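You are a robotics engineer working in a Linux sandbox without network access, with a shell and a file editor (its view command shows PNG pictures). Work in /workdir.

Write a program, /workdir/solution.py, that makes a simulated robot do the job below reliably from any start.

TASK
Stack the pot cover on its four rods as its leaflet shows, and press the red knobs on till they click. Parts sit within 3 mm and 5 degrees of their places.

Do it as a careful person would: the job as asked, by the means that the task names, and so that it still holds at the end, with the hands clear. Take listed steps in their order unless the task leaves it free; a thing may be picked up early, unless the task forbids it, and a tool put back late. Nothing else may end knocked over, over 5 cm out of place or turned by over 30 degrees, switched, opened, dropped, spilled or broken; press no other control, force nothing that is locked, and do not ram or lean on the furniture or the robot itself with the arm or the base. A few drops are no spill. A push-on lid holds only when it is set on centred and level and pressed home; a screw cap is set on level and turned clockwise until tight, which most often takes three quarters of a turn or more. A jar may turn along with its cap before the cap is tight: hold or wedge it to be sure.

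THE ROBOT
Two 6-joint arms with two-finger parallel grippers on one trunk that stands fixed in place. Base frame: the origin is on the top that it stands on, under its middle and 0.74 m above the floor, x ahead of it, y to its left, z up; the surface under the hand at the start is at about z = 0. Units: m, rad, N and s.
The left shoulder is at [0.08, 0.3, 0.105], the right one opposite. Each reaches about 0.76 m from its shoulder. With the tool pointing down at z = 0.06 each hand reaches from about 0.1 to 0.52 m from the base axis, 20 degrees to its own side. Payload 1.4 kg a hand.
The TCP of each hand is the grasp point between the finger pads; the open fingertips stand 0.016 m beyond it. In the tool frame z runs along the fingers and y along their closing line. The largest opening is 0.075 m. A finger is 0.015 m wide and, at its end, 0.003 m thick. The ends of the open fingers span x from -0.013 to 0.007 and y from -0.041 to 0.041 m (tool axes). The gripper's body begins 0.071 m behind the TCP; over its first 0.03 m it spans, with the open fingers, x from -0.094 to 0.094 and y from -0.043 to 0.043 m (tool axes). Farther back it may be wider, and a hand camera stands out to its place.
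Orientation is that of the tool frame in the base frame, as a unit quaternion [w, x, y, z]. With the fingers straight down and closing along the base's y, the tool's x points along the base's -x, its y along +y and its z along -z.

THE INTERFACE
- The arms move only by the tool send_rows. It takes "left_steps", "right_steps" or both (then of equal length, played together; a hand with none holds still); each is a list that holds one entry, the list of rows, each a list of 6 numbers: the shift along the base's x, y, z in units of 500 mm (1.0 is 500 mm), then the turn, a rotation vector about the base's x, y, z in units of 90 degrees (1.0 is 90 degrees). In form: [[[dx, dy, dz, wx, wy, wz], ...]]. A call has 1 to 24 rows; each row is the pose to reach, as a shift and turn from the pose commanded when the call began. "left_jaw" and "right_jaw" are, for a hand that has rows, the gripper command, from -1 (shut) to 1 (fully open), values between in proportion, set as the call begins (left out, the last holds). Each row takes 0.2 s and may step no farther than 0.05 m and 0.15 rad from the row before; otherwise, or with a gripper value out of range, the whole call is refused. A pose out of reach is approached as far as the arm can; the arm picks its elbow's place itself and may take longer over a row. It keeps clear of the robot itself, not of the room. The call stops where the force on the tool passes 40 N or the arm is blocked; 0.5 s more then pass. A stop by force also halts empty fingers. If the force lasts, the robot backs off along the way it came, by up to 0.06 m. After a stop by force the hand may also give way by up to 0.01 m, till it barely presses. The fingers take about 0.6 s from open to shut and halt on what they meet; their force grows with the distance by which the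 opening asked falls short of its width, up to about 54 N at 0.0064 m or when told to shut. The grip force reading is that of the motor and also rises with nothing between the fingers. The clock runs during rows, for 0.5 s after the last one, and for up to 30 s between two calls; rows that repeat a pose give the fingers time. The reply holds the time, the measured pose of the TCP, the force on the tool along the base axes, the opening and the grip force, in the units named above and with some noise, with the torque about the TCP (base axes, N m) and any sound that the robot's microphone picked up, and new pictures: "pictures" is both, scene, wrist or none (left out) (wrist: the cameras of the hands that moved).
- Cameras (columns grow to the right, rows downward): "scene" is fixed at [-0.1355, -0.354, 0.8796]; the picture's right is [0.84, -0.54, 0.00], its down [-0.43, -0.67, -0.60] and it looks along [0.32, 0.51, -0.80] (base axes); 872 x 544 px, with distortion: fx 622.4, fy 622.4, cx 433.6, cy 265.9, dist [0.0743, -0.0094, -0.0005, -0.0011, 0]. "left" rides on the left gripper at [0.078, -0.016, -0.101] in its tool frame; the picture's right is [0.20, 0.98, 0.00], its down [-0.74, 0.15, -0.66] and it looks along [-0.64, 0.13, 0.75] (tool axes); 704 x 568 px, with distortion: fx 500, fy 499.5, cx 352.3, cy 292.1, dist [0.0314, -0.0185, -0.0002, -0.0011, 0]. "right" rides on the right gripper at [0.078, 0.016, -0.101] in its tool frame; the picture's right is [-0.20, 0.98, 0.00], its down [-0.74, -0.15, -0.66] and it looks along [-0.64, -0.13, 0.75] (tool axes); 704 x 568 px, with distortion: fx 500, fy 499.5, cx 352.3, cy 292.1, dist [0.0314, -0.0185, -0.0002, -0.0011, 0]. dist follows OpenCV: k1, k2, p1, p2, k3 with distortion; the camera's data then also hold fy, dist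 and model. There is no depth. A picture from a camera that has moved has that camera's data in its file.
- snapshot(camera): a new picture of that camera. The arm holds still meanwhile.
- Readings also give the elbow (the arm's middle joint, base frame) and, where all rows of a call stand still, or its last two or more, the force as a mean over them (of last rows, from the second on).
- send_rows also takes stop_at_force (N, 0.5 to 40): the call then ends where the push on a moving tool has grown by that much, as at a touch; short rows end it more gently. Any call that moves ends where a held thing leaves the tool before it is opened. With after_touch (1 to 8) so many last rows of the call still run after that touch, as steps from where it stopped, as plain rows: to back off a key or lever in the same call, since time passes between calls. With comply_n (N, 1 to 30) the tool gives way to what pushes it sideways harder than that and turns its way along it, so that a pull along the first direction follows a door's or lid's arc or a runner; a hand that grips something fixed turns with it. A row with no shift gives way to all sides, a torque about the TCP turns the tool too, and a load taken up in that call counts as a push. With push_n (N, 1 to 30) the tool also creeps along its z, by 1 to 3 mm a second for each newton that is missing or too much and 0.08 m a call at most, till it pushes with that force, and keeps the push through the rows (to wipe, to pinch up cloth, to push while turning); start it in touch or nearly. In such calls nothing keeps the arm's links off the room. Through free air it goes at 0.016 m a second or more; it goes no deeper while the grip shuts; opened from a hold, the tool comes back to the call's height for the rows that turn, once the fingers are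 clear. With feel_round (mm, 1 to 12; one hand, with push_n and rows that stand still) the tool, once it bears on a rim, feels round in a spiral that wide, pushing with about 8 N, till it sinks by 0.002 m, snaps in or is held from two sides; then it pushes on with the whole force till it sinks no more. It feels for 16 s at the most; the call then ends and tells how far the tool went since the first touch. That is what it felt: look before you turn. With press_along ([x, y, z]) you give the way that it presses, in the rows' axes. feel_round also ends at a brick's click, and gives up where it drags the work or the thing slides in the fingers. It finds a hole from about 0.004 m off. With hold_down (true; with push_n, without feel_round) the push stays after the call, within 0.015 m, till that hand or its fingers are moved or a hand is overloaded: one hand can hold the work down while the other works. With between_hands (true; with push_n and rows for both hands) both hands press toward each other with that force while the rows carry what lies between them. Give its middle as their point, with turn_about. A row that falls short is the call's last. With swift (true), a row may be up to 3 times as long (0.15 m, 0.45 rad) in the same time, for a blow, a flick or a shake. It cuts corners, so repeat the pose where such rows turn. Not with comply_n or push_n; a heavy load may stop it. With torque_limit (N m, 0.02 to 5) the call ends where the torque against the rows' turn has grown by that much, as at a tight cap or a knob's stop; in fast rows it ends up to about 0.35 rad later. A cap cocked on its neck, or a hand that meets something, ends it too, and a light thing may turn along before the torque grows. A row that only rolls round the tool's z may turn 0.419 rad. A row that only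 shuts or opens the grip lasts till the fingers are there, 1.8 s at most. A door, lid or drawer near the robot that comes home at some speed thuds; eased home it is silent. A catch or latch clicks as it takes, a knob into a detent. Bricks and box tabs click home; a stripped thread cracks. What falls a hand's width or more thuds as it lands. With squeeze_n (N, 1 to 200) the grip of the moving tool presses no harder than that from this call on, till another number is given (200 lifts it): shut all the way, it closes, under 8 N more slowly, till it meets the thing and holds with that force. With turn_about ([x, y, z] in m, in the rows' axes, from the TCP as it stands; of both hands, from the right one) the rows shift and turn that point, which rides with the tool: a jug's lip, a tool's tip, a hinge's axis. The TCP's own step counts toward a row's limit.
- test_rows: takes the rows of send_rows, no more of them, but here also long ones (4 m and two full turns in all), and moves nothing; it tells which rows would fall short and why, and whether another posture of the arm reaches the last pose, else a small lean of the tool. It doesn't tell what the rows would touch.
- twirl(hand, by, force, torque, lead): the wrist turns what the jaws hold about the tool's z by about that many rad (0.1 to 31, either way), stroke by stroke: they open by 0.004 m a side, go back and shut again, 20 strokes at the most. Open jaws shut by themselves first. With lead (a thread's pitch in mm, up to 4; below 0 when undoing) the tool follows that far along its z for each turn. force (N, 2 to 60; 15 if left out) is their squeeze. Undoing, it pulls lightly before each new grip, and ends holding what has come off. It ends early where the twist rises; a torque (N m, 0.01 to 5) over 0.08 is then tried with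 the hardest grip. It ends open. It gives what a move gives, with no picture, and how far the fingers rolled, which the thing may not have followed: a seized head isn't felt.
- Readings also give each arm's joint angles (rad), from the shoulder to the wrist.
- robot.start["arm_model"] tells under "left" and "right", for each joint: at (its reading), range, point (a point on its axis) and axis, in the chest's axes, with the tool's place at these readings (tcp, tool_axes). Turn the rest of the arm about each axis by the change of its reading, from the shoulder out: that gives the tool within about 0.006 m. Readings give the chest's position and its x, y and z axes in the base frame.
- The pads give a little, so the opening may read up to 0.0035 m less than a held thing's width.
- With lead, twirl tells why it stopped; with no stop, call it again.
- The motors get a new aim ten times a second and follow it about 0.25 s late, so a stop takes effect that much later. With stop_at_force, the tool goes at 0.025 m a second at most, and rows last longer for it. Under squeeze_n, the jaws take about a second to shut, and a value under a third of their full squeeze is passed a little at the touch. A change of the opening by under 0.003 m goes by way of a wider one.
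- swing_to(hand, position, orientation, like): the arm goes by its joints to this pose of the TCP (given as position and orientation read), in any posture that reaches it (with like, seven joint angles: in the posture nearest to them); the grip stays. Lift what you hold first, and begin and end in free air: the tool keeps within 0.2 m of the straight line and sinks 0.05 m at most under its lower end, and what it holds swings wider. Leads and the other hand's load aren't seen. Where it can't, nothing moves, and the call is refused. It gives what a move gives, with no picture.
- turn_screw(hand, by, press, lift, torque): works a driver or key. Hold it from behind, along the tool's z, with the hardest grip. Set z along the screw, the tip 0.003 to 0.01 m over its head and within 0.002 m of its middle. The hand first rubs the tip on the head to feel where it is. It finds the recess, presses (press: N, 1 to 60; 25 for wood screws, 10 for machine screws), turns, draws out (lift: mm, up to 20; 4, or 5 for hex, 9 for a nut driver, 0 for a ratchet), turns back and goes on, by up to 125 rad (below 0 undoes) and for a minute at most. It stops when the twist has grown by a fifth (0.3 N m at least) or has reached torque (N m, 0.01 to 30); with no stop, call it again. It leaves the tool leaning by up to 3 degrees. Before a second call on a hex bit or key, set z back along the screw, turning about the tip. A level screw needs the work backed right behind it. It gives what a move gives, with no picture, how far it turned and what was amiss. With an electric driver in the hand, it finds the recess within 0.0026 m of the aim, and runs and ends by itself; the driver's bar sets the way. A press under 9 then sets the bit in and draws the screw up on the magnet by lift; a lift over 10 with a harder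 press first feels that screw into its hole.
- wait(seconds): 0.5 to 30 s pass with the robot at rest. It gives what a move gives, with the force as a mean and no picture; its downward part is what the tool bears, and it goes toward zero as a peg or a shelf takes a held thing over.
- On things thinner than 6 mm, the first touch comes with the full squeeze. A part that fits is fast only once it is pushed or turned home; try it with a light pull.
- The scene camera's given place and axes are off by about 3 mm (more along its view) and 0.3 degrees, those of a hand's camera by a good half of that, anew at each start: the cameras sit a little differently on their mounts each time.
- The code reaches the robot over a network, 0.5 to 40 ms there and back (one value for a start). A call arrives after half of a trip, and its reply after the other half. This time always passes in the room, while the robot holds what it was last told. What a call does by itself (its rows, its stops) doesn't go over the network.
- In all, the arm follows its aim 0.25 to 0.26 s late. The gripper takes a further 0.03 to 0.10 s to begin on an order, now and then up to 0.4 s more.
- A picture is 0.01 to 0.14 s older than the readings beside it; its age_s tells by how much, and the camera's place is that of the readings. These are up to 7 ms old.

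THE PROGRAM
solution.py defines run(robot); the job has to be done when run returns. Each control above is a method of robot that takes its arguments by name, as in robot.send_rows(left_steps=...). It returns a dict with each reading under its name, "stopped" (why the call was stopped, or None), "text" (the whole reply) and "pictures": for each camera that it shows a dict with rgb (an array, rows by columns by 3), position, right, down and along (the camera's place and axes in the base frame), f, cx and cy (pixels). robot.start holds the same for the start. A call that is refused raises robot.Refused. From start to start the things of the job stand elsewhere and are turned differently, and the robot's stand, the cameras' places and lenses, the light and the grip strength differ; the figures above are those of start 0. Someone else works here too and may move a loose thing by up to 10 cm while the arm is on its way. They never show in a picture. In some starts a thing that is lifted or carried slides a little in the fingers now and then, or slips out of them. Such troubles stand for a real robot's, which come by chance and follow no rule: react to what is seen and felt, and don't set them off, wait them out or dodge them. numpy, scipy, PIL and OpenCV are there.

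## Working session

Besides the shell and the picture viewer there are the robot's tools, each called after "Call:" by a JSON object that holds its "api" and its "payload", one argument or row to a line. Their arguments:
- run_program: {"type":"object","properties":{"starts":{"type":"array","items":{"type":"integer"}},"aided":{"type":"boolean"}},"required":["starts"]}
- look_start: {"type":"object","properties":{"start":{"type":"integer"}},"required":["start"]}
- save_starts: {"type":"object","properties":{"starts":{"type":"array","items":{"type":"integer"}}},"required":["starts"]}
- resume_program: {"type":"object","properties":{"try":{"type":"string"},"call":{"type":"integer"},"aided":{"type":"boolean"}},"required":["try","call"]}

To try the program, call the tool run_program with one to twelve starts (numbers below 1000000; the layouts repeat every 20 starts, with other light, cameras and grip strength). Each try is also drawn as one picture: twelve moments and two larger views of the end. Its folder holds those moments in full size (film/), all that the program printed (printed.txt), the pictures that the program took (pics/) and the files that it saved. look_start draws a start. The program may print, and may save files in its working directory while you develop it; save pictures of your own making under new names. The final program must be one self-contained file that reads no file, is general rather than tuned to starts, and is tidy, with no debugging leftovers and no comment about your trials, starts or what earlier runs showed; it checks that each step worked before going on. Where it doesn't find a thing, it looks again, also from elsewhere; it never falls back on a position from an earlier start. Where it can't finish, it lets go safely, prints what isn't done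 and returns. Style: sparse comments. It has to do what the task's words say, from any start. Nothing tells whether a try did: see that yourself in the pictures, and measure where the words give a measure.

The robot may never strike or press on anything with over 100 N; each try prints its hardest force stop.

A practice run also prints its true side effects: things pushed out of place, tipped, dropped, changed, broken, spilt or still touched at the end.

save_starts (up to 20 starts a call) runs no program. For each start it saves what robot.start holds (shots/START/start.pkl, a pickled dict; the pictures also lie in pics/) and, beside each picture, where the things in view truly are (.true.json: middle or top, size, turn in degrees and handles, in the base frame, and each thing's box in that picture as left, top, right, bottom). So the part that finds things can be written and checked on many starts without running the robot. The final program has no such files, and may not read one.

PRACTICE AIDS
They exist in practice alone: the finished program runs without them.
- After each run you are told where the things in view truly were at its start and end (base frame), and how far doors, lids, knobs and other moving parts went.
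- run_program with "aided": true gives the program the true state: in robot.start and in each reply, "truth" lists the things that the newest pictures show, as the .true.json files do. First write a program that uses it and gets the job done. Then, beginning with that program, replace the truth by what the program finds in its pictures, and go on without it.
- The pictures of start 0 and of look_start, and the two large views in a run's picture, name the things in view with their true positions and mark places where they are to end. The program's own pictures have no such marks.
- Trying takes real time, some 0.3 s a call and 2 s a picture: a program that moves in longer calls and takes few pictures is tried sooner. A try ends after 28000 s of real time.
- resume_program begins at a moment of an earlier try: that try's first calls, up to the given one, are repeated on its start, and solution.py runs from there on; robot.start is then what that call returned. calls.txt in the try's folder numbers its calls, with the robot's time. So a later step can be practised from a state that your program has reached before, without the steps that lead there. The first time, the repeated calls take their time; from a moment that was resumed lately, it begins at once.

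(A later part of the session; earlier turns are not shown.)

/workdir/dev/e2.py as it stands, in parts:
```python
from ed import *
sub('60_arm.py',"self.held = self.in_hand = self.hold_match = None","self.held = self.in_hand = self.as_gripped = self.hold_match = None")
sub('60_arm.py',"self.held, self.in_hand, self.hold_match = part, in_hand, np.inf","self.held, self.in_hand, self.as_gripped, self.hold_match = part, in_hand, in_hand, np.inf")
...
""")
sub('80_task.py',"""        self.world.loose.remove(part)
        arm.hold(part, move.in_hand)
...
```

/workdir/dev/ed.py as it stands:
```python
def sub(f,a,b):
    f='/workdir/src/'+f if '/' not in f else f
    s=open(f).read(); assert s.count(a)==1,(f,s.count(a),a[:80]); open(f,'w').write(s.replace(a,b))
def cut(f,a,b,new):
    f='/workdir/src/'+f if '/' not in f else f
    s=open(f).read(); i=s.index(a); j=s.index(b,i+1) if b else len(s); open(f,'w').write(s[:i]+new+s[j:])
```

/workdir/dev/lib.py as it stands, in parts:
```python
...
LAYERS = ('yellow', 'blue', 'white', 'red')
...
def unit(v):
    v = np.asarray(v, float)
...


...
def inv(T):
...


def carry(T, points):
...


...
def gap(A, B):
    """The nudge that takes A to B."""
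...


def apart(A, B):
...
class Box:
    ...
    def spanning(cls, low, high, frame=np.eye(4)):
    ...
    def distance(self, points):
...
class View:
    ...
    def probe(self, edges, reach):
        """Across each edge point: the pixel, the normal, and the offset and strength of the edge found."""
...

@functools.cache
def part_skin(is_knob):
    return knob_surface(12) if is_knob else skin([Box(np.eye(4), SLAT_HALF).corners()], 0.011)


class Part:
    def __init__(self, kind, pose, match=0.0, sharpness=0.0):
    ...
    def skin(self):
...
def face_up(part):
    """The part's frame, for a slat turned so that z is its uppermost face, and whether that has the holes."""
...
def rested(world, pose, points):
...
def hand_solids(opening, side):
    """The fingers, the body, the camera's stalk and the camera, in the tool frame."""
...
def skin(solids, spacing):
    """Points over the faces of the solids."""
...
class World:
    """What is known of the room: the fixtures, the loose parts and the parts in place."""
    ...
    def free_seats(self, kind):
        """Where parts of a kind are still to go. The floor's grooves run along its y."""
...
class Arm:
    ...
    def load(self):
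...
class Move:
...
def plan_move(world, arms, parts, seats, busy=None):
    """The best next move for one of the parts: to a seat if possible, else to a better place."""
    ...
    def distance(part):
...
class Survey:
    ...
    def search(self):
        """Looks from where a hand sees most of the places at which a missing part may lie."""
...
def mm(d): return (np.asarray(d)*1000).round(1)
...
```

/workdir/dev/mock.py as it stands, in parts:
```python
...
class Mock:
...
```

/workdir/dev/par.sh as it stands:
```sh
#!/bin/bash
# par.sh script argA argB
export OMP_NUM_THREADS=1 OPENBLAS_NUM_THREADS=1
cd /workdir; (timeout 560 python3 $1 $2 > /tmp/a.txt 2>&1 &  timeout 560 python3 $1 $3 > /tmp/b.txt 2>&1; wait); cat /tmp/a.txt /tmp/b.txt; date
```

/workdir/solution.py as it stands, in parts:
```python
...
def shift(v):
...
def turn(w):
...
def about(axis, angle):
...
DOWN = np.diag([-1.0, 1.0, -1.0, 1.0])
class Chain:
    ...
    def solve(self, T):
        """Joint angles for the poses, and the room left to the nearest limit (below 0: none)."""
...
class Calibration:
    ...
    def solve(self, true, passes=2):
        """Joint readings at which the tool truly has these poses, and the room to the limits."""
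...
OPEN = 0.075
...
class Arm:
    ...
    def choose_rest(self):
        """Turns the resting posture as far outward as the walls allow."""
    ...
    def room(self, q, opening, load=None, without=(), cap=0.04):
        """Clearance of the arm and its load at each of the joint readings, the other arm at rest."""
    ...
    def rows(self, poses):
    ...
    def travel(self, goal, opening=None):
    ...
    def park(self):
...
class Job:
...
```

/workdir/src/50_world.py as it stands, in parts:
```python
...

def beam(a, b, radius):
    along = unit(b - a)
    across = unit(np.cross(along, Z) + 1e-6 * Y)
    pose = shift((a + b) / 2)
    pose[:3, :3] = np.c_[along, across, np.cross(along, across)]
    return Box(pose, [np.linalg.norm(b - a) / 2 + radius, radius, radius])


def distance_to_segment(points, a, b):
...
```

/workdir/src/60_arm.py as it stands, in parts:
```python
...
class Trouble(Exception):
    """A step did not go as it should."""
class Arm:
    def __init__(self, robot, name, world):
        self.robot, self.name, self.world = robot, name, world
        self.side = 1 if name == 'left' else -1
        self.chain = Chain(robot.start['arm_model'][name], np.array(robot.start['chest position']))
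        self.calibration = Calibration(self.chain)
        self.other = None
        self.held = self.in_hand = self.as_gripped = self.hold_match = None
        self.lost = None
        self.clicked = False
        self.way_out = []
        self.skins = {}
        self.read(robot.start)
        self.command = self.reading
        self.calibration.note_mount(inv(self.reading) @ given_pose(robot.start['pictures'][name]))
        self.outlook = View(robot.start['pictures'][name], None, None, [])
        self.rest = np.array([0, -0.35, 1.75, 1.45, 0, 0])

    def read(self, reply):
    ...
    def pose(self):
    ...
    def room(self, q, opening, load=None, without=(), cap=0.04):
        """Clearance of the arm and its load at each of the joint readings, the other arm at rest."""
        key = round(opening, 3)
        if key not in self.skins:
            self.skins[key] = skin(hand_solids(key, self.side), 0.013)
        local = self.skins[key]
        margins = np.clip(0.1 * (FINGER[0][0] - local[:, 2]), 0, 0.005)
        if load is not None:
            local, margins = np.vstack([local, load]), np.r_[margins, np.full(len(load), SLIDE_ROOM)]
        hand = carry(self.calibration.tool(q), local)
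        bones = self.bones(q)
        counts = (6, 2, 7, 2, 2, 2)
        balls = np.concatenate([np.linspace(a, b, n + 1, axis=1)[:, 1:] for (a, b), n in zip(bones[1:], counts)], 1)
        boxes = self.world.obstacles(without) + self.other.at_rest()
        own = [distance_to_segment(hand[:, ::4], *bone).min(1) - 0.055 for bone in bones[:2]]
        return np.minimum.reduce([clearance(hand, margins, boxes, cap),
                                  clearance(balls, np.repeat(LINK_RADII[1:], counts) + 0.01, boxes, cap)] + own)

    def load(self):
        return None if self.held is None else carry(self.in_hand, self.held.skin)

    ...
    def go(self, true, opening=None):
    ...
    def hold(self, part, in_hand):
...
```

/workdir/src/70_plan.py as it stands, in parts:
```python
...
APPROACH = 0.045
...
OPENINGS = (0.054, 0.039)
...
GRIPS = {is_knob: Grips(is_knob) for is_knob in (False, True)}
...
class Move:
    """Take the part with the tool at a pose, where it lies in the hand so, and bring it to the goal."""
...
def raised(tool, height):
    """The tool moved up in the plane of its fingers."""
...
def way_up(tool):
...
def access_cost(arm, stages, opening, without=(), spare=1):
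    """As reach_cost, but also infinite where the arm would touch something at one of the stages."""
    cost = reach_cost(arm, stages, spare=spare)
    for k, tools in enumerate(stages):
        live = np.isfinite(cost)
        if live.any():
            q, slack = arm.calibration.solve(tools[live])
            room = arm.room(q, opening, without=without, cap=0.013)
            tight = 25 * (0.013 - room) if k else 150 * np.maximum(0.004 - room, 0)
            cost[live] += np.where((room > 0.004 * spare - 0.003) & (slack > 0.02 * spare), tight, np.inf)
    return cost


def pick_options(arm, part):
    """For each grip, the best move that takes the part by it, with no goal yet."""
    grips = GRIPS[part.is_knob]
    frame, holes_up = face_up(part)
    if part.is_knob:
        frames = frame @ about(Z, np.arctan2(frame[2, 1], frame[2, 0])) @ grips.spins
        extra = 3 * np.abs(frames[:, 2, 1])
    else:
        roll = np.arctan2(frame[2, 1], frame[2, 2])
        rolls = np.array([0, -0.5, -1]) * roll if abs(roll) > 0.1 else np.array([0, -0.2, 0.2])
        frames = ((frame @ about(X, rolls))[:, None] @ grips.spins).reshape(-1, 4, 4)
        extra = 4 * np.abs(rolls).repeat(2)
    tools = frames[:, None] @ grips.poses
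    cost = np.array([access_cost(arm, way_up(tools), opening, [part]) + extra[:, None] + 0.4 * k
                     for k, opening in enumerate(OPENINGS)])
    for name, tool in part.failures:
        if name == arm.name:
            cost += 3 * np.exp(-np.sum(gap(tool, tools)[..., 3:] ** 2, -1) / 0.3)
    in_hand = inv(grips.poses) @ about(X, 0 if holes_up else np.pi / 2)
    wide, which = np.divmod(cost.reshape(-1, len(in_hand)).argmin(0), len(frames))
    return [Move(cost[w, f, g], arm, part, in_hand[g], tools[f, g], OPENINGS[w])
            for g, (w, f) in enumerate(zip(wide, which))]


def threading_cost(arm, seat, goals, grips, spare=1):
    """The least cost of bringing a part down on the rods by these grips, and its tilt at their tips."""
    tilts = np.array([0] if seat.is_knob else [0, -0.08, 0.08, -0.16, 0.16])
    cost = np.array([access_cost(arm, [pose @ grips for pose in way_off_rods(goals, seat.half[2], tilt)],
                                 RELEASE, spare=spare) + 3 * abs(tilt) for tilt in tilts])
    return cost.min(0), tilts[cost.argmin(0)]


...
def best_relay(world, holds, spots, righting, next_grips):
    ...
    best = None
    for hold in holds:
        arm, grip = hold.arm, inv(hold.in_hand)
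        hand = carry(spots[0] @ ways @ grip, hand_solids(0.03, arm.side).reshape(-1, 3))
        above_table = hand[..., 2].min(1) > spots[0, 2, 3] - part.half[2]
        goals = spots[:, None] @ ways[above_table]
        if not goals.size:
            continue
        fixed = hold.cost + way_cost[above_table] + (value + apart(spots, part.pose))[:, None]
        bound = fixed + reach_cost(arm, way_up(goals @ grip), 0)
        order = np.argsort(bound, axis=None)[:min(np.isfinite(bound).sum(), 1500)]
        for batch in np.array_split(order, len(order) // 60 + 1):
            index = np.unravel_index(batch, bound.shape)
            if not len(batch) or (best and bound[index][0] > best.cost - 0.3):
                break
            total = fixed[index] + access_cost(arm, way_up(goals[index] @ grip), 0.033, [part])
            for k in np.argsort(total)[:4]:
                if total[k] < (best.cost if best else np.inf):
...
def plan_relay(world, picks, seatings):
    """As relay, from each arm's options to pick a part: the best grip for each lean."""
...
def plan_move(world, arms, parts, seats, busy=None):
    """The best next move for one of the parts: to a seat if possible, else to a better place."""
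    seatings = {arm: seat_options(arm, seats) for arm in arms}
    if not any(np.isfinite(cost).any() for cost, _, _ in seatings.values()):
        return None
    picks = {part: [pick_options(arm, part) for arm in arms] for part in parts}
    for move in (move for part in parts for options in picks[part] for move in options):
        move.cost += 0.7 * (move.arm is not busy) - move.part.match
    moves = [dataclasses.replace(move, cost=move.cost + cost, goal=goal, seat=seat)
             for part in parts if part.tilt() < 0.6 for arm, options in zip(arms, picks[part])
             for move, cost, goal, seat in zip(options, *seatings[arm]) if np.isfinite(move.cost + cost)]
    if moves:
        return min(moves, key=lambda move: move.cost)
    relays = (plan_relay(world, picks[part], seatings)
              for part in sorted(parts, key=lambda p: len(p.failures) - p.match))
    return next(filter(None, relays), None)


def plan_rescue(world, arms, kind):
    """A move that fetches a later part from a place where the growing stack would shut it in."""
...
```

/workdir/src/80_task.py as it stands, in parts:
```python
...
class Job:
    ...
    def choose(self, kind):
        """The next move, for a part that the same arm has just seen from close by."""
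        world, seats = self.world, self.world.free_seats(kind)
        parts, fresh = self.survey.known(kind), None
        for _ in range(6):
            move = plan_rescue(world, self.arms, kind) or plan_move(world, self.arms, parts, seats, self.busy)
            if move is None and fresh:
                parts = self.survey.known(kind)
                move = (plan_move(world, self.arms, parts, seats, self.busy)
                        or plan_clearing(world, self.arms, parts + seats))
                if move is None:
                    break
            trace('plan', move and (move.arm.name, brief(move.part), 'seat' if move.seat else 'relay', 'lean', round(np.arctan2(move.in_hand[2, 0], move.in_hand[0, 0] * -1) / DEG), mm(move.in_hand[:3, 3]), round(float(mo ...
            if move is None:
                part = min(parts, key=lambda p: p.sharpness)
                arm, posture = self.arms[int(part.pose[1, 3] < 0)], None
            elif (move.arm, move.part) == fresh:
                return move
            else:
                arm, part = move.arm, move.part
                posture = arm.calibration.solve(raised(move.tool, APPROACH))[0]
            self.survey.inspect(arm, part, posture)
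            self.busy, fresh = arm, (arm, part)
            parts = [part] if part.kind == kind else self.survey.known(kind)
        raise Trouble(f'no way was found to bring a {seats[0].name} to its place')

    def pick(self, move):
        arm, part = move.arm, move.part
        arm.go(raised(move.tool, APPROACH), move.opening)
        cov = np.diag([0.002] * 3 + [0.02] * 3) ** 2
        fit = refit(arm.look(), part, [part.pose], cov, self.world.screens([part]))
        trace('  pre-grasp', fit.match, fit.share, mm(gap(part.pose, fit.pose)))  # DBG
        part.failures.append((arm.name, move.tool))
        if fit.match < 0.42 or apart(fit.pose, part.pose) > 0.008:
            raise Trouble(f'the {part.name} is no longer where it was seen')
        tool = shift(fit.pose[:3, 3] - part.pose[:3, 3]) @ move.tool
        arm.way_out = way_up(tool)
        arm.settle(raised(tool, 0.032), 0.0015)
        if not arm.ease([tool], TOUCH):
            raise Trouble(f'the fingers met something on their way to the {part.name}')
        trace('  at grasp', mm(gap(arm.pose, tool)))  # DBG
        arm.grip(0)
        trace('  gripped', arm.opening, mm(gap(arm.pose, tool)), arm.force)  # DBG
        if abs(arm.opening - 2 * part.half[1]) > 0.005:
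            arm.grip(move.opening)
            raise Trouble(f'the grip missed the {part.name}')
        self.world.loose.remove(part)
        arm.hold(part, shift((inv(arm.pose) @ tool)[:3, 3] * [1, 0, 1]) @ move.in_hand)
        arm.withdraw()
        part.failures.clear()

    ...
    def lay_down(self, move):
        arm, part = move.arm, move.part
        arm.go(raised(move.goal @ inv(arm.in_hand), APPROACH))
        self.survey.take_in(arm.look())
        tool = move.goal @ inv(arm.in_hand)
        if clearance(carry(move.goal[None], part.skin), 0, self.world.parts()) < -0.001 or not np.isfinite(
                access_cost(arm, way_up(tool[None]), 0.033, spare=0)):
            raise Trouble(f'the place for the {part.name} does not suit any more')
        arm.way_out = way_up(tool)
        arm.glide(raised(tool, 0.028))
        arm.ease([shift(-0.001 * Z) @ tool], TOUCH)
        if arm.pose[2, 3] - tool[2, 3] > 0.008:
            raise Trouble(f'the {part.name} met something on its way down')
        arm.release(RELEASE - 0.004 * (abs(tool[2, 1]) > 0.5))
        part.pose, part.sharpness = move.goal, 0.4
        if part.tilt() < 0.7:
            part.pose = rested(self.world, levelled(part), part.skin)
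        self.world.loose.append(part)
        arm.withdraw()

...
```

View /tmp/m.png

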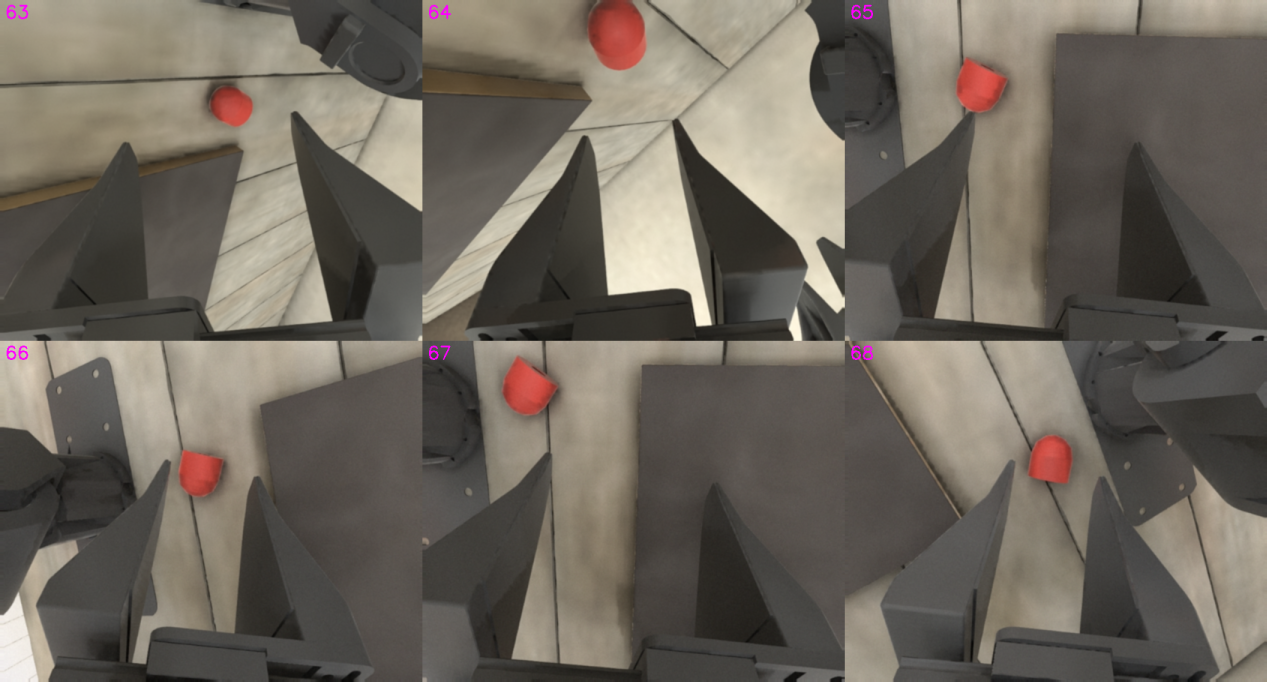

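```bash
cd /workdir && cat dev/build.py; cat > /tmp/probe_tail.py <<'E'

def run(robot):
    import pickle
    job = Job(robot)
    for a in job.arms:
        a.choose_rest(); a.park()
    rng = np.random.default_rng(1); out = []
    arm = job.arms[1]
    for mode, n in (('own', 170), ('other', 60), ('mast', 60)):
        arm.travel(np.array([{'own': 0.0, 'other': 1.0, 'mast': 0.9}[mode], 0.1, 1.5, 1.45, 0, 0]))
        k = 0
        while k < n:
            c = {'own': arm.chain.base, 'other': arm.other.chain.base, 'mast': np.zeros(3)}[mode] * [1, 1, 0]
            az = rng.uniform(*{'own': (-1.2, 1.2), 'other': (-1.7, 0.2), 'mast': (-1.0, 0.8)}[mode])
            d = np.array([np.cos(az), np.sin(az), 0])
            z = rng.uniform(0.015, 0.07)
            R = turn(np.r_[rng.normal(size=2) * 0.35, 0]) @ about(Z, rng.uniform(-3.2, 3.2)) @ DOWN
            poses = np.array([shift(c + r * d + z * Z) @ R for r in np.linspace(0.26, 0.04, 23)])
            q, slack = arm.chain.solve(poses)
            m = int(np.argmax(np.r_[slack, -1] < 0.02))
            if m < 8 or arm.room(q[:1], OPEN)[0] < 0.0 and z > 0.03 or arm.room(q[:m], OPEN, cap=0.2).min() > 0.02:
                continue
            k += 1
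            try:
                r = robot.test_rows(right_steps=arm.rows(poses[:m]))
                out.append((mode, poses[:m], r['text']))
            except robot.Refused as e:
                out.append((mode, poses[:m], 'REFUSED ' + str(e)))
    pickle.dump((robot.start, job.arms[0].q, out), open('probe.pkl', 'wb'))
    for o in out[:3]: print(o[2][:700])
E
python3 dev/build.py final && cat /tmp/probe_tail.py >> solution.py && python3 -c "import solution"
```

```text
"""python3 dev/build.py [dev|final|extra files]"""
import glob,sys
src='\n\n'.join(open(f).read() for f in sorted(glob.glob('/workdir/src/*.py')))
hooks=open('/workdir/dev/hooks.py').read()
open('/workdir/dev/lib.py','w').write(src+'\n\n'+hooks)
if len(sys.argv)>1:
    if sys.argv[1]=='final':
        out=''.join(l for l in src.splitlines(True) if not l.rstrip().endswith('# DBG'))
    else:
        out=src+'\n\n'+hooks+''.join('\n\n'+open(f).read() for f in sys.argv[1:] if f!='dev')
    open('/workdir/solution.py','w').write(out)
```

Call:
{"api": "run_program", "payload": {
  "starts": [0],
  "aided": true
}}

```text
start 0: the program ran to its end; ended at 16 s after 295 calls; force stops 0; side effects: none; picture: runs/013_start0/film.png
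truly, at the start (base frame, m): yellow slat middle [0.337, 0.317, 0.027], turned -137.0 degrees; yellow slat middle [0.434, -0.162, 0.027], turned -10.0 degrees; blue slat middle [0.44, 0.449, 0.027], turned -175.0 degrees; blue slat middle [0.156, -0.073, 0.023], turned -162.0 degrees; white slat middle [0.142, 0.444, 0.014], turned -75.0 degrees; white slat middle [0.228, -0.197, 0.027], turned 179.0 degrees; post knob middle [0.343, 0.528, 0.026], turned 127.0 degrees; post knob middle [0.204, 0.092, 0.026], turned 9.0 degrees; post knob middle [0.133, 0.003, 0.012], turned 141.0 degrees; post knob middle [0.445, -0.09, 0.026], turned -92.0 degrees; slat board middle [0.36, 0.15, 0.01], turned -90.0 degrees; pot cover floor middle [0.315, 0.15, 0.071], turned -90.0 degrees; pot cover leaflet middle [0.632, 0.117, 0.133], turned -90.0 degrees
truly, at the end (base frame, m): yellow slat middle [0.337, 0.317, 0.027], turned -137.0 degrees; yellow slat middle [0.434, -0.162, 0.027], turned -10.0 degrees; blue slat middle [0.44, 0.449, 0.027], turned -175.0 degrees; blue slat middle [0.156, -0.073, 0.023], turned -162.0 degrees; white slat middle [0.142, 0.444, 0.014], turned -75.0 degrees; white slat middle [0.228, -0.197, 0.027], turned 179.0 degrees; post knob middle [0.343, 0.528, 0.026], turned 127.0 degrees; post knob middle [0.204, 0.092, 0.026], turned 9.0 degrees; post knob middle [0.133, 0.003, 0.012], turned 141.0 degrees; post knob middle [0.445, -0.09, 0.026], turned -92.0 degrees; pot cover floor middle [0.315, 0.15, 0.071], turned -90.0 degrees; slat board middle [0.36, 0.15, 0.01], turned -90.0 degrees
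right hand would fall short: row 13, 14 (row 13: the arm would meet the robot's body; short by 0.012 m and 0.0 rad; no clear posture reaches the last pose from here; it does with the tool turned by [-0.175, 0.489, -0.035] rad about the base axes)
right hand would fall short: row 15, 16, 17, 18, 19 (row 15: the arm would meet the robot's body; short by 0.012 m and 0.0 rad; no clear posture reaches the last pose from here)
every row is in reach
```

```bash
cd /workdir && python3 dev/build.py dev && cat > dev/tself.py <<'E'
from tplan import *
import re,collections
st,ql,out=pickle.load(open('/workdir/runs/013_start0/probe.pkl','rb'))
r=R();r.start=st;W=World();A=[Arm(r,n,W) for n in('left','right')];A[0].other=A[1];A[1].other=A[0]
for a in A: a.choose_rest()
arm=A[1];B=[];OK=[]
for mode,P,text in out:
    m=re.search(r'\(row (\d+): ([^;]*); short by ([\d.]+) m',text)
    if not m: OK.append((mode,P[-1]));continue
    k=int(m[1])-1
    if k==0: B.append((mode,'row1 '+m[2],None));continue
    d=unit(P[0,:3,3]-P[-1,:3,3]);B.append((mode,m[2],shift(d*float(m[3]))@P[k]));OK.append((mode,P[k-1]))
if __name__=='__main__':
    print(collections.Counter((b[0],b[1]) for b in B),len(OK))
    local=skin(hand_solids(.075,arm.side),.01)
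    for mode in ('own','other','mast'):
        rows=[]
        for b in B:
            if b[0]==mode and b[2] is not None and 'meet' in b[1]:
                q=arm.chain.solve(b[2])[0];H=carry(b[2],local)
                c={'own':arm.chain.base,'other':arm.other.chain.base,'mast':np.zeros(3)}[mode]
                dist=np.linalg.norm((H-c)[:,:2],axis=1);i=dist.argmin()
                rows.append((arm.room(q[None],.04,cap=.2)[0],dist[i],*local[i],H[i,2],*q/1000))
        rows=np.array(sorted(rows));print(mode);print((rows[::max(len(rows)//22,1)]*1000).round(1))
E
python3 dev/tself.py
```

```text
Counter({('own', "the arm would meet the robot's body"): 159, ('mast', "the arm would meet the robot's body"): 55, ('other', "the arm would meet the robot's body"): 21, ('other', "row1 the arm would meet the robot's body"): 12, ('other', 'the arm would meet the other arm'): 11, ('own', 'row1 joint 6 at its end (1 is at the shoulder)'): 4, ('mast', "row1 the arm would meet the robot's body"): 1}) 273
own
[[ -29.5   26.3  103.    32.   -92.   189.    -0.1   -0.2    2.3    1.3   -0.     0.2]
 [ -22.4   28.5  103.     0.  -126.   170.9    0.7   -0.5    2.5    1.1    0.1   -0.2]
 [ -19.4   54.9  103.     8.   -92.   157.6    0.4    0.1    2.3    1.2   -0.2   -0.1]
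 [ -17.5   43.9  103.    32.  -126.   157.6    1.    -0.4    2.4    1.     0.3    0.4]
 [ -14.1   49.6  103.    32.  -126.   152.5   -0.5   -0.3    2.4    0.9   -0.     0.3]
 [ -11.9   56.8  103.     0.  -126.   141.7   -0.7   -0.3    2.4    0.9   -0.2   -0.1]
 [ -11.    59.1  103.    32.  -126.   116.4    0.    -0.3    2.5    0.7    0.3    0.3]
 [  -8.4   58.2  103.    32.  -126.   122.6    0.2   -0.4    2.5    0.7   -0.1    0.2]
 [  -6.8   34.7  103.     0.  -126.   139.    -0.6   -0.5    2.6    0.9    0.7   -0.1]
 [  -3.5   52.3   94.2   32.   -92.   182.7    0.2   -0.2    2.4    1.3   -0.2    0.5]
 [  -2.2   63.6    6.   -63.5  -57.    91.2   -0.    -0.3    2.5    1.1   -0.4   -1.2]
 [   1.4   54.7   65.5   -4.  -125.   160.1    0.2   -0.7    2.6    1.     0.3   -0.4]
 [   2.3   90.7    6.   -63.5  -71.    76.8   -1.3   -0.5    2.6    0.8    0.1   -0.9]
 [   5.1   68.8  -57.6   63.5  -57.   119.5    1.4   -0.1    2.4    1.4   -0.2    1.4]
 [   6.    69.5    5.   -42.5    5.    53.4   -0.8   -0.3    2.4    1.2    0.1   -0.6]
 [   7.1   65.6    6.    63.5  -57.   122.6   -0.8   -0.4    2.4    1.2    0.1    0.9]
 [   8.2   82.2    6.   -63.5  -71.    96.6   -0.7   -0.4    2.6    1.    -0.5   -1.1]
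 [   9.2   64.3   68.    32.  -126.   172.5   -0.5   -0.7    2.6    1.    -0.2    0.7]
 [   9.9   64.4  -30.4   63.5  -57.   111.3    0.    -0.3    2.5    1.3    0.     1.5]
 [  11.3   68.3  -57.6  -63.5  -57.   119.4   -1.3   -0.3    2.4    1.3    0.2   -1.4]
 [  12.7   66.   -30.4   63.5  -57.   147.2    0.3   -0.3    2.3    1.4    0.1    1.6]
 [  13.8   69.5  -75.8   63.5  -57.    90.8    1.2   -0.5    2.6    1.1   -0.1    1.7]
 [  25.9   83.4  103.     0.   -92.   176.3   -1.    -0.2    2.3    1.2    0.1   -0.4]]
other
[[ -25.   111.2  -94.    37.5  -71.    67.6    1.6    0.8    1.2    1.3   -0.2   -0. ]
 [ -20.6   28.2  103.    32.   -92.   139.1    1.3    0.8    1.1    0.9   -0.1   -1.6]
 [ -16.3   77.   -94.   -63.5  -71.   120.9    1.5    0.8    1.     1.4   -0.2    1. ]
 [ -15.5  114.3   -4.    40.5   16.    32.5    1.3    0.5    1.7    0.5    0.4   -0.7]
 [ -14.    87.5  -94.    37.5  -71.   103.7    1.5    0.8    1.     1.2   -0.3    0.4]
 [ -12.6   47.6  -94.   -63.5  -71.   127.     1.5    0.8    1.     1.1   -0.2    1.5]
 [ -10.4   89.6  -94.    63.5  -71.    78.3    1.4    0.8    1.1    1.3   -0.1   -0.4]
 [  -9.4   91.5  -94.   -46.2  -57.   105.2    1.4    0.6    1.9   -0.3   -0.1    1.3]
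 [  -8.8   33.5   94.2   32.  -126.   129.2    1.4    1.     0.8    1.5   -0.1   -1.9]
 [  -6.2   97.1  -94.    63.5  -71.    79.2    1.5    0.7    1.3    1.    -0.4   -0.1]
 [  -6.    60.6  -94.    63.5  -71.   102.5    1.4    0.9    1.1    0.7   -0.2    0.2]
 [  -4.7   32.2   68.    32.   -92.   116.8    1.4    0.8    1.3    0.6   -0.1   -1.6]
 [  -3.7   46.8   68.    32.   -92.   115.2    1.4    0.9    0.9    1.1   -0.1   -1.4]
 [  -3.5   36.9   68.    32.   -92.   111.2    1.4    0.9    1.     0.9   -0.    -1.5]
 [  -3.3   40.8  -94.   -63.5  -57.   151.6    1.4    0.8    0.9    1.2    0.3    1.6]
 [  -1.5   69.9  -94.   -37.5  -57.    99.9    1.4    0.7    1.3    0.8    0.5    0.4]
 [  -0.8   92.4  -94.    63.5  -57.    60.8    1.5    0.6    1.6    0.5   -0.7    0.5]
 [   1.3   60.9   94.2   32.   -92.   159.4    1.4    0.6    1.6    0.4    0.1   -1.8]
 [   2.9   72.9  -94.    63.5  -57.    92.9    1.5    0.7    1.3    1.    -0.     0. ]
 [   4.2   78.7    4.    40.5   16.    31.7    1.3    0.6    1.6    0.5    0.4   -1.6]
 [   5.    58.7  -94.    63.5  -57.   125.5    1.4    0.8    1.1    1.1    0.3   -0.2]
 [   5.1  102.7  -12.2   63.5  -57.    91.7    1.3    0.8    1.2    1.1    0.3   -0.9]
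 [   7.7   95.7    6.    63.5  -57.    93.1    1.5    0.6    1.4    1.    -0.2   -1.7]
 [   8.7   89.4   -4.    40.5   16.    40.5    1.3    0.6    1.5    0.4    0.4   -0.2]
 [   8.9   57.7   -8.2  -41.5   10.5   65.1    1.5    0.5    1.6    0.4    0.3    1.5]
 [  13.3  106.9   -4.    40.5   16.    56.8    1.2    0.7    1.5    0.7    0.8   -0.9]
 [  15.7   78.6  -94.    37.5  -57.   144.4    1.4    0.5    1.6    0.4    0.     0.5]
 [  18.3   67.3  103.    32.   -92.   192.6    1.2    0.9    1.     1.     0.6   -1.5]
 [  23.    64.4    4.    40.5   16.    64.8    1.4    0.5    1.5    0.7   -0.    -1.7]
 [  25.6   90.1  -57.6   63.5  -57.   113.1    1.4    0.9    0.9    1.3    0.2   -0.7]
 [  28.5   69.6    6.    63.5  -57.   129.8    1.4    0.7    1.1    1.     0.1   -1.4]
 [  31.2   59.4    4.    40.5   16.    82.1    1.4    0.4    1.8    0.    -0.    -0.9]]
mast
[[ -55.9   21.3    6.   -63.5  -71.   110.3    1.7    0.6    1.5    1.5   -0.6   -1.9]
 [ -48.6   19.9    8.5   20.  -125.   155.7    1.7    0.2    1.9    1.2   -0.6   -1.2]
 [ -44.4    2.1   76.8    0.   -92.   156.9    1.4   -0.2    2.3    0.8    0.    -1.9]
 [ -41.8   19.2  103.    32.  -126.    71.9    1.5   -0.1    2.3    0.8   -0.8   -1.5]
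 [ -37.3    8.5  -88.    14.7  -65.   157.2    1.5    0.1    2.     1.1    0.4    1.1]
 [ -35.    16.1  103.    32.  -126.   121.8    1.2   -0.1    2.4    0.3   -0.2   -1.2]
 [ -33.8   37.9  -88.   -14.7  -95.   101.8    1.6    0.1    2.2    1.    -0.1    1. ]
 [ -31.4   50.8  -88.     4.9  -95.    65.2    1.6    0.3    2.     0.9   -0.6    1.5]
 [ -30.2   20.   -88.    14.7  -65.   118.3    1.4    0.3    2.     1.2    0.4    1.3]
 [ -29.1   14.6  -88.     4.9  -95.   156.7    1.6    0.2    1.8    1.2   -0.1    1.6]
 [ -25.9   28.9    0.    44.   -95.   137.7    1.6   -0.1    2.3    0.6   -0.3   -1.3]
 [ -24.6   19.8  -94.   -63.5  -57.   108.6    1.5   -0.1    2.2    1.1    0.2    1.4]
 [ -24.    45.8  -88.   -34.2  -95.    88.5    1.6    0.     2.3    0.8   -0.3    1.3]
 [ -22.8   12.3  -94.    63.5  -57.   127.5    1.3    0.4    1.8    1.2    0.5    1. ]
 [ -20.8   26.1  -84.9   63.5  -57.   107.7    1.4    0.3    1.8    1.2    0.     0.7]
 [ -19.9   39.8   68.    32.   -92.   133.     1.5   -0.3    2.4    0.7   -0.2   -1.6]
 [ -19.3   32.   -66.7   63.5  -57.   100.4    1.4    0.3    1.9    1.1    0.2    0.4]
 [ -17.6   23.     6.    63.5  -57.   129.7    1.5    0.3    1.6    1.1    0.1    0.2]
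 [ -15.2    9.6  -94.    63.5  -57.   128.7    1.4    0.2    1.9    1.     0.1    1. ]
 [ -14.    34.5    4.    40.5   16.    91.7    1.    -0.3    2.7    0.2    0.8   -0.6]
 [ -13.7   27.5  -94.    63.5  -57.   142.6    1.3   -0.1    2.3    0.6    0.6    0.8]
 [ -11.7   36.8    6.    63.5  -57.    87.     1.4    0.2    2.     0.6    0.2    0.3]
 [ -11.1   37.4    6.    63.5  -71.   104.1    1.4    0.2    2.     0.9   -0.1   -0.5]
 [  -6.8   42.8  -30.4   63.5  -57.   113.8    1.4    0.3    1.8    1.     0.2    0.4]
 [  -4.7   42.3   68.    32.   -92.   132.9    1.3   -0.     2.3    0.8    0.2   -1.1]
 [  -2.    51.8    6.    63.5  -57.   121.7    1.3   -0.1    2.2    0.8    0.1   -0.9]
 [   1.    47.3  -94.    63.5  -71.    56.8    1.4    0.4    1.9    1.4   -0.2    0.2]
 [   6.2  184.5  -94.    63.5  -57.   117.8    0.5   -0.7    2.7    1.     0.5    1.4]]
```

```bash
cd /workdir && cat > dev/tself2.py <<'E'
from tself import *
from scipy.optimize import least_squares
P=np.array([b[2] for b in B if b[2] is not None and 'body' in b[1] and b[0]!='mast'])
C=np.array([(arm if b[0]=='own' else arm.other).chain.base*[1,1,0] for b in B if b[2] is not None and 'body' in b[1] and b[0]!='mast'])
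print(arm.chain.base,arm.chain.offset)
for op in (.075,):
    S=hand_solids(op,arm.side);G=[skin(S[:4],.008),skin(S[4:10],.01),skin(S[10:11],.01),skin(S[11:12],.01),skin(S[12:],.01)]
    H=[carry(P,g)-C[:,None] for g in G]
    def f(p,all=False):
        box=Box.spanning([-.05,-p[1],-.1],[p[0],p[1],p[2]]);plate=Box.spanning([-.04,-.1,-.1],[.036,.1,p[8]])
        d=np.array([np.minimum(box.distance(h).min(1),plate.distance(h).min(1))-p[3+i] for i,h in enumerate(H)])
        return d if all else np.r_[d.min(0),.1*(p[3:8]-.02)]
    s=least_squares(f,np.r_[.04,.04,.1,[.02]*5,.005],loss='soft_l1',f_scale=.003)
    d=f(s.x,True);print(op,mm(s.x),'sd',mm(d.min(0).std()),np.bincount(d.argmin(0)),mm(np.percentile(d.min(0),[0,5,25,50,75,95,100])))
    q=arm.chain.solve(P)[0]
    for i in np.argsort(d.min(0))[-25:]:
        h=np.vstack([x[i] for x in H]);j=np.linalg.norm(h[:,:2],axis=1).argmin()
        print(mm(d[:,i]),mm(h[j]),q[i].round(2))
E
python3 dev/tself2.py
```

```text
[ 0.0599 -0.3002  0.1049] 0.020000240198140794
0.075 [ 51.5  38.3 154.6   6.1   7.3   9.8  -6.3  -2.3  53.3] sd 5.8 [47 82  2  0 49] [-15.5  -7.2  -3.2  -0.3   3.9   9.6  25.9]
[ 6.6  7.9 22.3 29.8  9.2] [ 33.7 -30.  169.6] [ 0.42 -0.23  2.4   1.23 -0.06  0.46]
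[26.6  6.7 23.2 72.5 75.2] [ 65.4  -5.9 123.4] [-0.12 -0.58  2.48  1.16 -0.28 -1.28]
[77.1 65.8 76.1 39.9  6.9] [ 56.   10.9 141. ] [ 0.49 -0.1   2.44  0.87 -0.41  0.22]
[ 6.9 22.  60.6 82.1 72.5] [  14.4 -113.    44.5] [-1.05  0.08  2.22  1.26 -0.28 -0.82]
[99.3 92.6 96.  38.8  7.2] [ 56.4   1.6 125.8] [-0.16 -0.13  2.47  0.81  0.48  0.06]
[44.9  7.3 12.4 35.3 35.6] [ 66.  -19.1 101.7] [-0.53 -0.79  2.61  0.97  0.32 -0.73]
[14.7 10.8  7.3 45.8 47.7] [ 36.1 -56.3 101.4] [-0.71 -0.71  2.61  0.99 -0.17 -0.86]
[20.9  7.5 17.5 29.3 39.2] [ 66.3  -0.7 113.5] [ 0.05 -0.58  2.52  1.11  0.25 -0.55]
[88.7 89.3 95.7 41.4  8. ] [ 57.5  -0.9 138.5] [-0.09 -0.12  2.33  1.05  0.21  0.13]
[34.3  8.4 21.6 72.5 89. ] [ 68.1  10.6 102.5] [ 0.23 -0.62  2.57  1.12 -0.49 -1.63]
[ 8.6 24.5 49.8 40.4 28.5] [ 28.9  46.3 182.6] [0.72 0.08 2.3  1.3  0.22 0.  ]
[ 8.8 23.6 61.6 62.5 31.8] [ -7.1  61.9 172.2] [ 1.36  0.01  2.25  1.27 -0.19 -0.24]
[ 20.8   8.8  32.3 100.3 148.6] [ -8.2 -72.5  92.9] [ 1.47  0.7   1.28  0.95 -0.03  0.03]
[ 16.9   8.9  27.2  92.6 120.9] [ 21.5 -64.8 119.4] [-1.32 -0.32  2.43  1.31  0.24 -1.44]
[21.8  9.4 13.1 15.  22.3] [ 14.4  52.7 160.1] [ 0.16 -0.69  2.61  1.02  0.29 -0.41]
[106.1  89.   90.5  43.7   9.6] [ 58.7  -6.7 116.4] [ 0.04 -0.27  2.48  0.73  0.26  0.35]
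[39.  42.2 55.1 33.6  9.6] [ 37.2 -37.5 164.6] [-0.77  0.09  2.29  1.26  0.41  0.44]
[15.2  9.7 25.6 44.2 44.6] [ 68.4  -4.6 103.1] [-0.04 -0.31  2.46  1.16  0.16 -0.65]
[ 11.3  14.   34.3  90.3 100.7] [  9.4  68.1 119.5] [ 1.45 -0.14  2.41  1.36 -0.22  1.42]
[ 25.2  11.6  28.5  69.6 111.6] [17.1 67.4 90.8] [ 1.15 -0.51  2.56  1.09 -0.1   1.71]
[18.4 28.9 39.9 48.5 12.6] [ 22.7 -48.5 149.3] [-1.11  0.06  2.32  1.14  0.03  0.24]
[53.6 47.9 58.1 40.2 12.6] [ 20.3  48.6 125.5] [ 1.2  -0.2   2.36  1.06 -0.59 -0.34]
[45.6 54.  67.8 36.3 14.3] [ 45.4  -7.2 169.5] [-0.18 -0.05  2.31  1.23 -0.06  0.02]
[27.6 32.2 49.3 49.5 16.3] [ 10.   57.  126.3] [ 1.29 -0.06  2.35  1.   -0.14  0.1 ]
[25.9 34.1 50.6 44.9 26.8] [ 24.8  -8.7 189. ] [-0.11 -0.17  2.31  1.31 -0.03  0.24]
```

```bash
cd /workdir && python3 - <<'E'
import sys; sys.path.insert(0,'dev')
from ed import *
sub('80_task.py','''        if fit.match < 0.42 or apart(fit.pose, part.pose) > 0.008:
            raise Trouble(f'the {part.name} is no longer where it was seen')
        tool = shift(fit.pose[:3, 3] - part.pose[:3, 3]) @ move.tool
''','''        tool, in_sight = move.tool, fit.share > 0.3
        if in_sight:
            if fit.match < 0.42 or apart(fit.pose, part.pose) > 0.008:
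                raise Trouble(f'the {part.name} is no longer where it was seen')
            tool = shift(fit.pose[:3, 3] - part.pose[:3, 3]) @ tool
''')
sub('80_task.py','''        arm, part = move.arm, move.part
        arm.go(raised(move.goal @ inv(arm.in_hand), APPROACH))
''','''        arm, part = move.arm, move.part
        part.failures.append((arm.name, move.goal @ inv(arm.in_hand)))
        arm.go(raised(move.goal @ inv(arm.in_hand), APPROACH))
''')
sub('80_task.py','''        part.pose, part.sharpness = move.goal, 0.4
''','''        part.pose, part.sharpness, part.failures = move.goal, 0.4, []
''')
sub('70_plan.py','''        fixed = hold.cost + way_cost[above_table] + (value + apart(spots, part.pose))[:, None]
''','''        failed = sum(np.exp(-(apart(spots, tool) / 0.05) ** 2) for _, tool in part.failures)
        fixed = hold.cost + way_cost[above_table] + (value + apart(spots, part.pose) + 3 * failed)[:, None]
''')
sub('70_plan.py','''            tight = 25 * (0.013 - room) if k else 150 * np.maximum(0.004 - room, 0)
''','''            tight = 25 * (0.013 - room) if k else 150 * (np.maximum(0.004 - room, 0) + arm.crowding(tools[live]))
''')
sub('60_arm.py','''    def load(self):''','''    def crowding(self, tools):
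        """How far the hand intrudes on the space round the arms' feet, from which the robot may hold it back."""
        hand = carry(tools, hand_skin(OPEN, self.side)[::3])
        feet = [distance_to_segment(hand, arm.chain.base - 0.1 * Z, arm.chain.base + 0.06 * Z)
                for arm in (self, self.other)]
        return np.maximum(0.075 - np.min(feet, (0, 2)), 0)

    def load(self):''')
sub('60_arm.py','''        key = round(opening, 3)
        if key not in self.skins:
            self.skins[key] = skin(hand_solids(key, self.side), 0.013)
        local = self.skins[key]
''','''        local = hand_skin(round(opening, 3), self.side)
''')
sub('60_arm.py','''        self.skins = {}
''','')
sub('50_world.py','''def beam(a, b, radius):''','''@functools.cache
def hand_skin(opening, side):
    return skin(hand_solids(opening, side), 0.013)


def beam(a, b, radius):''')
E
python3 dev/build.py; cat > /tmp/t.py <<'E'
import sys;sys.path.insert(0,'/workdir/dev')
from tself import *
P=np.array([b[2] for b in B if b[2] is not None and 'meet' in b[1] and b[0]!='mast'])
q=arm.chain.solve(P)[0];room=arm.room(q,.054);c=arm.crowding(P)
print('feasible by model',(room>.001).mean(),'crowding of those',mm(np.percentile(c[room>.001],[0,10,25,50,75,100])))
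for run,call,n in (('012_start34',218,'right'),('012_start24',228,'right'),('012_start26',250,'right'),('012_start24',239,'left'),('012_start24',249,'left')):
    st,log,_=pickle.load(open(f'/workdir/runs/{run}/log.pkl','rb'));r.start=st
    A=[Arm(r,k,W) for k in('left','right')];A[0].other=A[1];A[1].other=A[0];a=A[n=='right']
    for b in A: b.read(log[call-1][2])
    a.other.rest=a.other.q
    print(run,call,mm(a.room(a.q[None],a.opening)),mm(a.crowding(a.reading[None])),a.q.round(2),a.other.q.round(2),a.chain.base)
E
python3 /tmp/t.py
```

```text
feasible by model 0.450261780104712 crowding of those [ 0.   0.   0.4  6.6  9.1 17.1]
012_start34 218 [7.7] [4.8] [ 1.28  0.    2.38  1.26 -0.27  0.56] [ 0.39 -0.35  1.75  1.45  0.01  0.01] [ 0.0599 -0.2998  0.105 ]
012_start24 228 [-3.9] [25.2] [ 1.32  0.69  1.4   0.04  0.25 -0.52] [ 0.79 -0.36  1.76  1.45 -0.    0.01] [ 0.0601 -0.3     0.105 ]
012_start26 250 [23.2] [0.] [ 1.15 -0.36  2.56  0.99 -0.35  1.44] [ 0.42 -0.34  1.74  1.45 -0.   -0.02] [ 0.0598 -0.3     0.1049]
012_start24 239 [8.3] [15.6] [-0.82  0.09  2.45  1.31  0.21 -1.23] [-0.8  -0.35  1.74  1.46  0.   -0.  ] [0.0601 0.3    0.105 ]
012_start24 249 [4.1] [18.] [ 0.5   0.13  2.34  1.29 -0.04  0.5 ] [-0.8  -0.35  1.74  1.46  0.   -0.  ] [0.0601 0.3    0.105 ]
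```

```bash
cd /workdir && cat > dev/tmap.py <<'E'
from mock import *
M=Mock(100,False);W=M.W;A=list(M.A.values());W.floor=shift([.315,float(sys.argv[1]),0]);rng=np.random.default_rng(0)
for a in A: a.choose_rest()
for k in LAYERS[:3]: W.stacked+=W.free_seats(k)
W.stacked+=W.free_seats('red')[1:]
for x in (.19,.17,.15,.13,.11,.097,.064,.033,0,-.033,-.064,-.097,-.11,-.13):
    row=''
    for y in (.13,.11,.097,.064,.033,0,-.033,-.064,-.097,-.11,-.13):
        if .05<max(abs(x),abs(y))<.09: row+=' #### ';continue
        s=''
        for t in range(4):
            p=Part('red',None);p.pose=rested(W,W.floor@shift([x,y,.1])@about(Z,rng.uniform(0,7))@about(Y,np.pi/2*(t>0)),p.skin);W.loose=[p]
            m=plan_move(W,A,[p],W.free_seats('red'));s+='.' if m is None else 'S' if m.seat else 'r'
        row+=' '+s+' '
    print(f'{x:6.3f}',row,flush=True)
E
bash dev/par.sh dev/tmap.py -0.15 0.05
```

```text
 0.190  Srrr  Srrr  S.rr  S.rr  S.r.  S.rr  S.r.  Srr.  Srrr  Srr.  Srr. 
 0.170  Srrr  Srrr  Srrr  Srr.  Sr.r  Srr.  Srr.  Srr.  Srrr  Srr.  Srrr 
 0.150  Srrr  Srrr  Srrr  Srrr  Sr..  Srrr  S.r.  Sr.r  Srrr  Srrr  Srrr 
 0.130  Srrr  Srrr  Srrr  Srrr  Srrr  Srrr  Srrr  Srrr  Srrr  Srrr  Srrr 
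 0.110  Srrr  Srrr  Srrr  rr.r  S...  S...  r...  Srrr  Srrr  Srrr  Srrr 
 0.097  Srrr  Srrr  Srrr  r.rr  r.r.  r...  r...  rrrr  Srrr  Srrr  Srrr 
 0.064  Srrr  Srrr  Srrr  ####  ####  ####  ####  ####  S.rr  Srrr  Srrr 
 0.033  Srrr  Srrr  Srrr  ####  ....  ....  ....  ####  Srr.  Srrr  Srrr 
 0.000  Srrr  Srrr  Srrr  ####  ....  r...  ....  ####  Srrr  Srrr  Srrr 
-0.033  Srrr  Srrr  rrrr  ####  ....  ....  ....  ####  Srrr  Srrr  Srrr 
-0.064  Srrr  Srrr  Srrr  ####  ####  ####  ####  ####  Srrr  Srrr  Srrr 
-0.097  Srrr  Srrr  Srrr  Srrr  Srrr  Srrr  Srrr  S.rr  Srr.  Srrr  Srrr 
-0.110  Srrr  Srrr  Srrr  Srrr  Srrr  Srrr  Srrr  Srrr  S.rr  S..r  Srrr 
-0.130  Srrr  Srrr  Srrr  Srrr  Srrr  Srrr  Srrr  Srrr  rr.r  r.rr  r..r 
 0.190  Srrr  Srrr  S.rr  S.rr  S.r.  Srrr  S.r.  Srr.  Srrr  Srrr  Srrr 
 0.170  Srrr  Srrr  Srrr  Srr.  Sr.r  Srr.  Srr.  Srr.  Srrr  Srrr  Srrr 
 0.150  Srrr  Srrr  Srrr  Srrr  Sr.r  Srrr  S.r.  Sr.r  Srrr  Srrr  Srrr 
 0.130  Srrr  Srrr  Srrr  Srrr  Srrr  Srrr  Sr.r  Srrr  Srrr  Srrr  Srrr 
 0.110  Srrr  Srrr  Srrr  Srrr  S.r.  S.rr  ....  rrrr  rrrr  Srrr  Srrr 
 0.097  Srrr  Srrr  Srrr  r.rr  r.r.  ...r  ...r  .rrr  Srrr  Srrr  Srrr 
 0.064  Srrr  Srrr  Srrr  ####  ####  ####  ####  ####  r.rr  Srrr  Srrr 
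 0.033  Srrr  Srrr  Srrr  ####  ....  ....  ....  ####  rrr.  Srrr  Srrr 
 0.000  Srrr  Srrr  Srrr  ####  ....  r...  ....  ####  rrrr  Srrr  Srrr 
-0.033  Srrr  Srrr  Srrr  ####  ....  ....  ....  ####  rrrr  Srrr  Srrr 
-0.064  Srrr  Srrr  Srrr  ####  ####  ####  ####  ####  rrrr  Srrr  Srrr 
-0.097  Srrr  Srrr  Srrr  Srrr  Srrr  Srrr  Srrr  Srrr  Srrr  Srrr  Srrr 
-0.110  Srrr  Srrr  Srrr  Srrr  Srrr  Srrr  Srrr  Srrr  Srrr  Srrr  Srrr 
-0.130  Srrr  Srrr  Srrr  Srrr  Srrr  Srrr  Srrr  Srrr  Srrr  Srrr  Srrr 
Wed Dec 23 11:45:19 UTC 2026
```

```bash
cd /workdir && python3 - <<'E'
import sys; sys.path.insert(0,'dev')
from ed import *
cut('70_plan.py','''def pick_options(arm, part):''','''def threading_cost(''','''def grip_frames(part, as_ball):
    """Frames in which to apply the grips, the part's pose in each once it is squeezed, and their costs."""
    spins = GRIPS[part.is_knob].spins
    frame, holes_up = face_up(part)
    if as_ball:
        leans = about(X, np.linspace(-0.48, 0.48, 9))
        frames = (shift(frame[:3, 3] + 0.002 * Z) @ spins[:, None] @ leans).reshape(-1, 4, 4)
        return frames, inv(frames) @ frame, 3 * np.abs(frames[:, 2, 1])
    if part.is_knob:
        frames = frame @ about(Z, np.arctan2(frame[2, 1], frame[2, 0])) @ spins
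        cost = 3 * np.abs(frames[:, 2, 1])
    else:
        roll = np.arctan2(frame[2, 1], frame[2, 2])
        rolls = np.array([0, -0.5, -1]) * roll if abs(roll) > 0.1 else np.array([0, -0.2, 0.2])
        frames = ((frame @ about(X, rolls))[:, None] @ spins).reshape(-1, 4, 4)
        cost = 4 * np.abs(rolls).repeat(2)
    return frames, about(X, np.full(len(frames), 0 if holes_up else np.pi / 2)), cost


def pick_options(arm, part, as_ball=False):
    """For each grip, the best move that takes the part by it, with no goal yet. A knob may be taken as a ball."""
    grips = GRIPS[part.is_knob].poses
    frames, squeezed, extra = grip_frames(part, as_ball)
    tools = frames[:, None] @ grips
    cost = np.array([access_cost(arm, way_up(tools), opening, [part]) + extra[:, None] + 0.4 * k
                     for k, opening in enumerate(OPENINGS)])
    for name, tool in part.failures:
        if name == arm.name:
            cost += 3 * np.exp(-np.sum(gap(tool, tools)[..., 3:] ** 2, -1) / 0.3)
    wide, which = np.divmod(cost.reshape(-1, len(grips)).argmin(0), len(frames))
    return [Move(cost[w, f, g], arm, part, inv(grips[g]) @ squeezed[f], tools[f, g], OPENINGS[w])
            for g, (w, f) in enumerate(zip(wide, which))]


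''')
sub('70_plan.py','''              for part in sorted(parts, key=lambda p: len(p.failures) - p.match))
    return next(filter(None, relays), None)
''','''              for part in sorted(parts, key=lambda p: len(p.failures) - p.match))
    awkward = (plan_relay(world, [pick_options(arm, part, as_ball=True) for arm in arms], seatings)
               for part in parts if part.is_knob)
    return next(filter(None, itertools.chain(relays, awkward)), None)
''')
E
python3 dev/build.py; sed -i "s/for x in (.19,.17,.15,.13,.11,.097,.064,.033,0,-.033,-.064,-.097,-.11,-.13)/for x in (.19,.15,.11,.097,.035,.018,0,-.018,-.035)/" dev/tmap.py; bash dev/par.sh dev/tmap.py -0.15 0.05
```

```text
 0.190  Srrr  Srrr  Srrr  Srrr  Srrr  Srrr  Srrr  Srrr  Srrr  Srrr  Srrr 
 0.150  Srrr  Srrr  Srrr  Srrr  Srrr  Srrr  Srrr  Srrr  Srrr  Srrr  Srrr 
 0.110  Srrr  Srrr  Srrr  rrrr  Srrr  Srrr  Srrr  Srrr  Srrr  Srrr  Srrr 
 0.097  Srrr  Srrr  Srrr  rrrr  rrrr  rrrr  rrrr  rrrr  Srrr  Srrr  Srrr 
 0.035  Srrr  Srrr  Srrr  ####  ....  ....  ....  ####  Srrr  Srrr  Srrr 
 0.018  Srrr  Srrr  Srrr  ####  ....  rrrr  ....  ####  Srrr  Srrr  Srrr 
 0.000  Srrr  Srrr  Srrr  ####  ....  rrrr  ....  ####  Srrr  Srrr  Srrr 
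-0.018  Srrr  Srrr  Srrr  ####  ....  ....  ....  ####  Srrr  Srrr  Srrr 
-0.035  Srrr  Srrr  rrrr  ####  ....  ....  ....  ####  Srrr  Srrr  Srrr 
 0.190  Srrr  Srrr  Srrr  Srrr  Srrr  Srrr  Srrr  Srrr  Srrr  Srrr  Srrr 
 0.150  Srrr  Srrr  Srrr  Srrr  Srrr  Srrr  Srrr  Srrr  Srrr  Srrr  Srrr 
 0.110  Srrr  Srrr  Srrr  Srrr  Srrr  Srrr  rrrr  rrrr  rrrr  Srrr  Srrr 
 0.097  Srrr  Srrr  Srrr  rrrr  rrrr  rrrr  rrrr  rrrr  Srrr  Srrr  Srrr 
 0.035  Srrr  Srrr  Srrr  ####  ....  ....  ....  ####  rrrr  Srrr  Srrr 
 0.018  Srrr  Srrr  Srrr  ####  ....  rrrr  ....  ####  rrrr  Srrr  Srrr 
 0.000  Srrr  Srrr  Srrr  ####  ....  rrrr  ....  ####  rrrr  Srrr  Srrr 
-0.018  Srrr  Srrr  Srrr  ####  ....  ....  ....  ####  rrrr  Srrr  Srrr 
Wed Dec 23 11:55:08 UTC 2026
```

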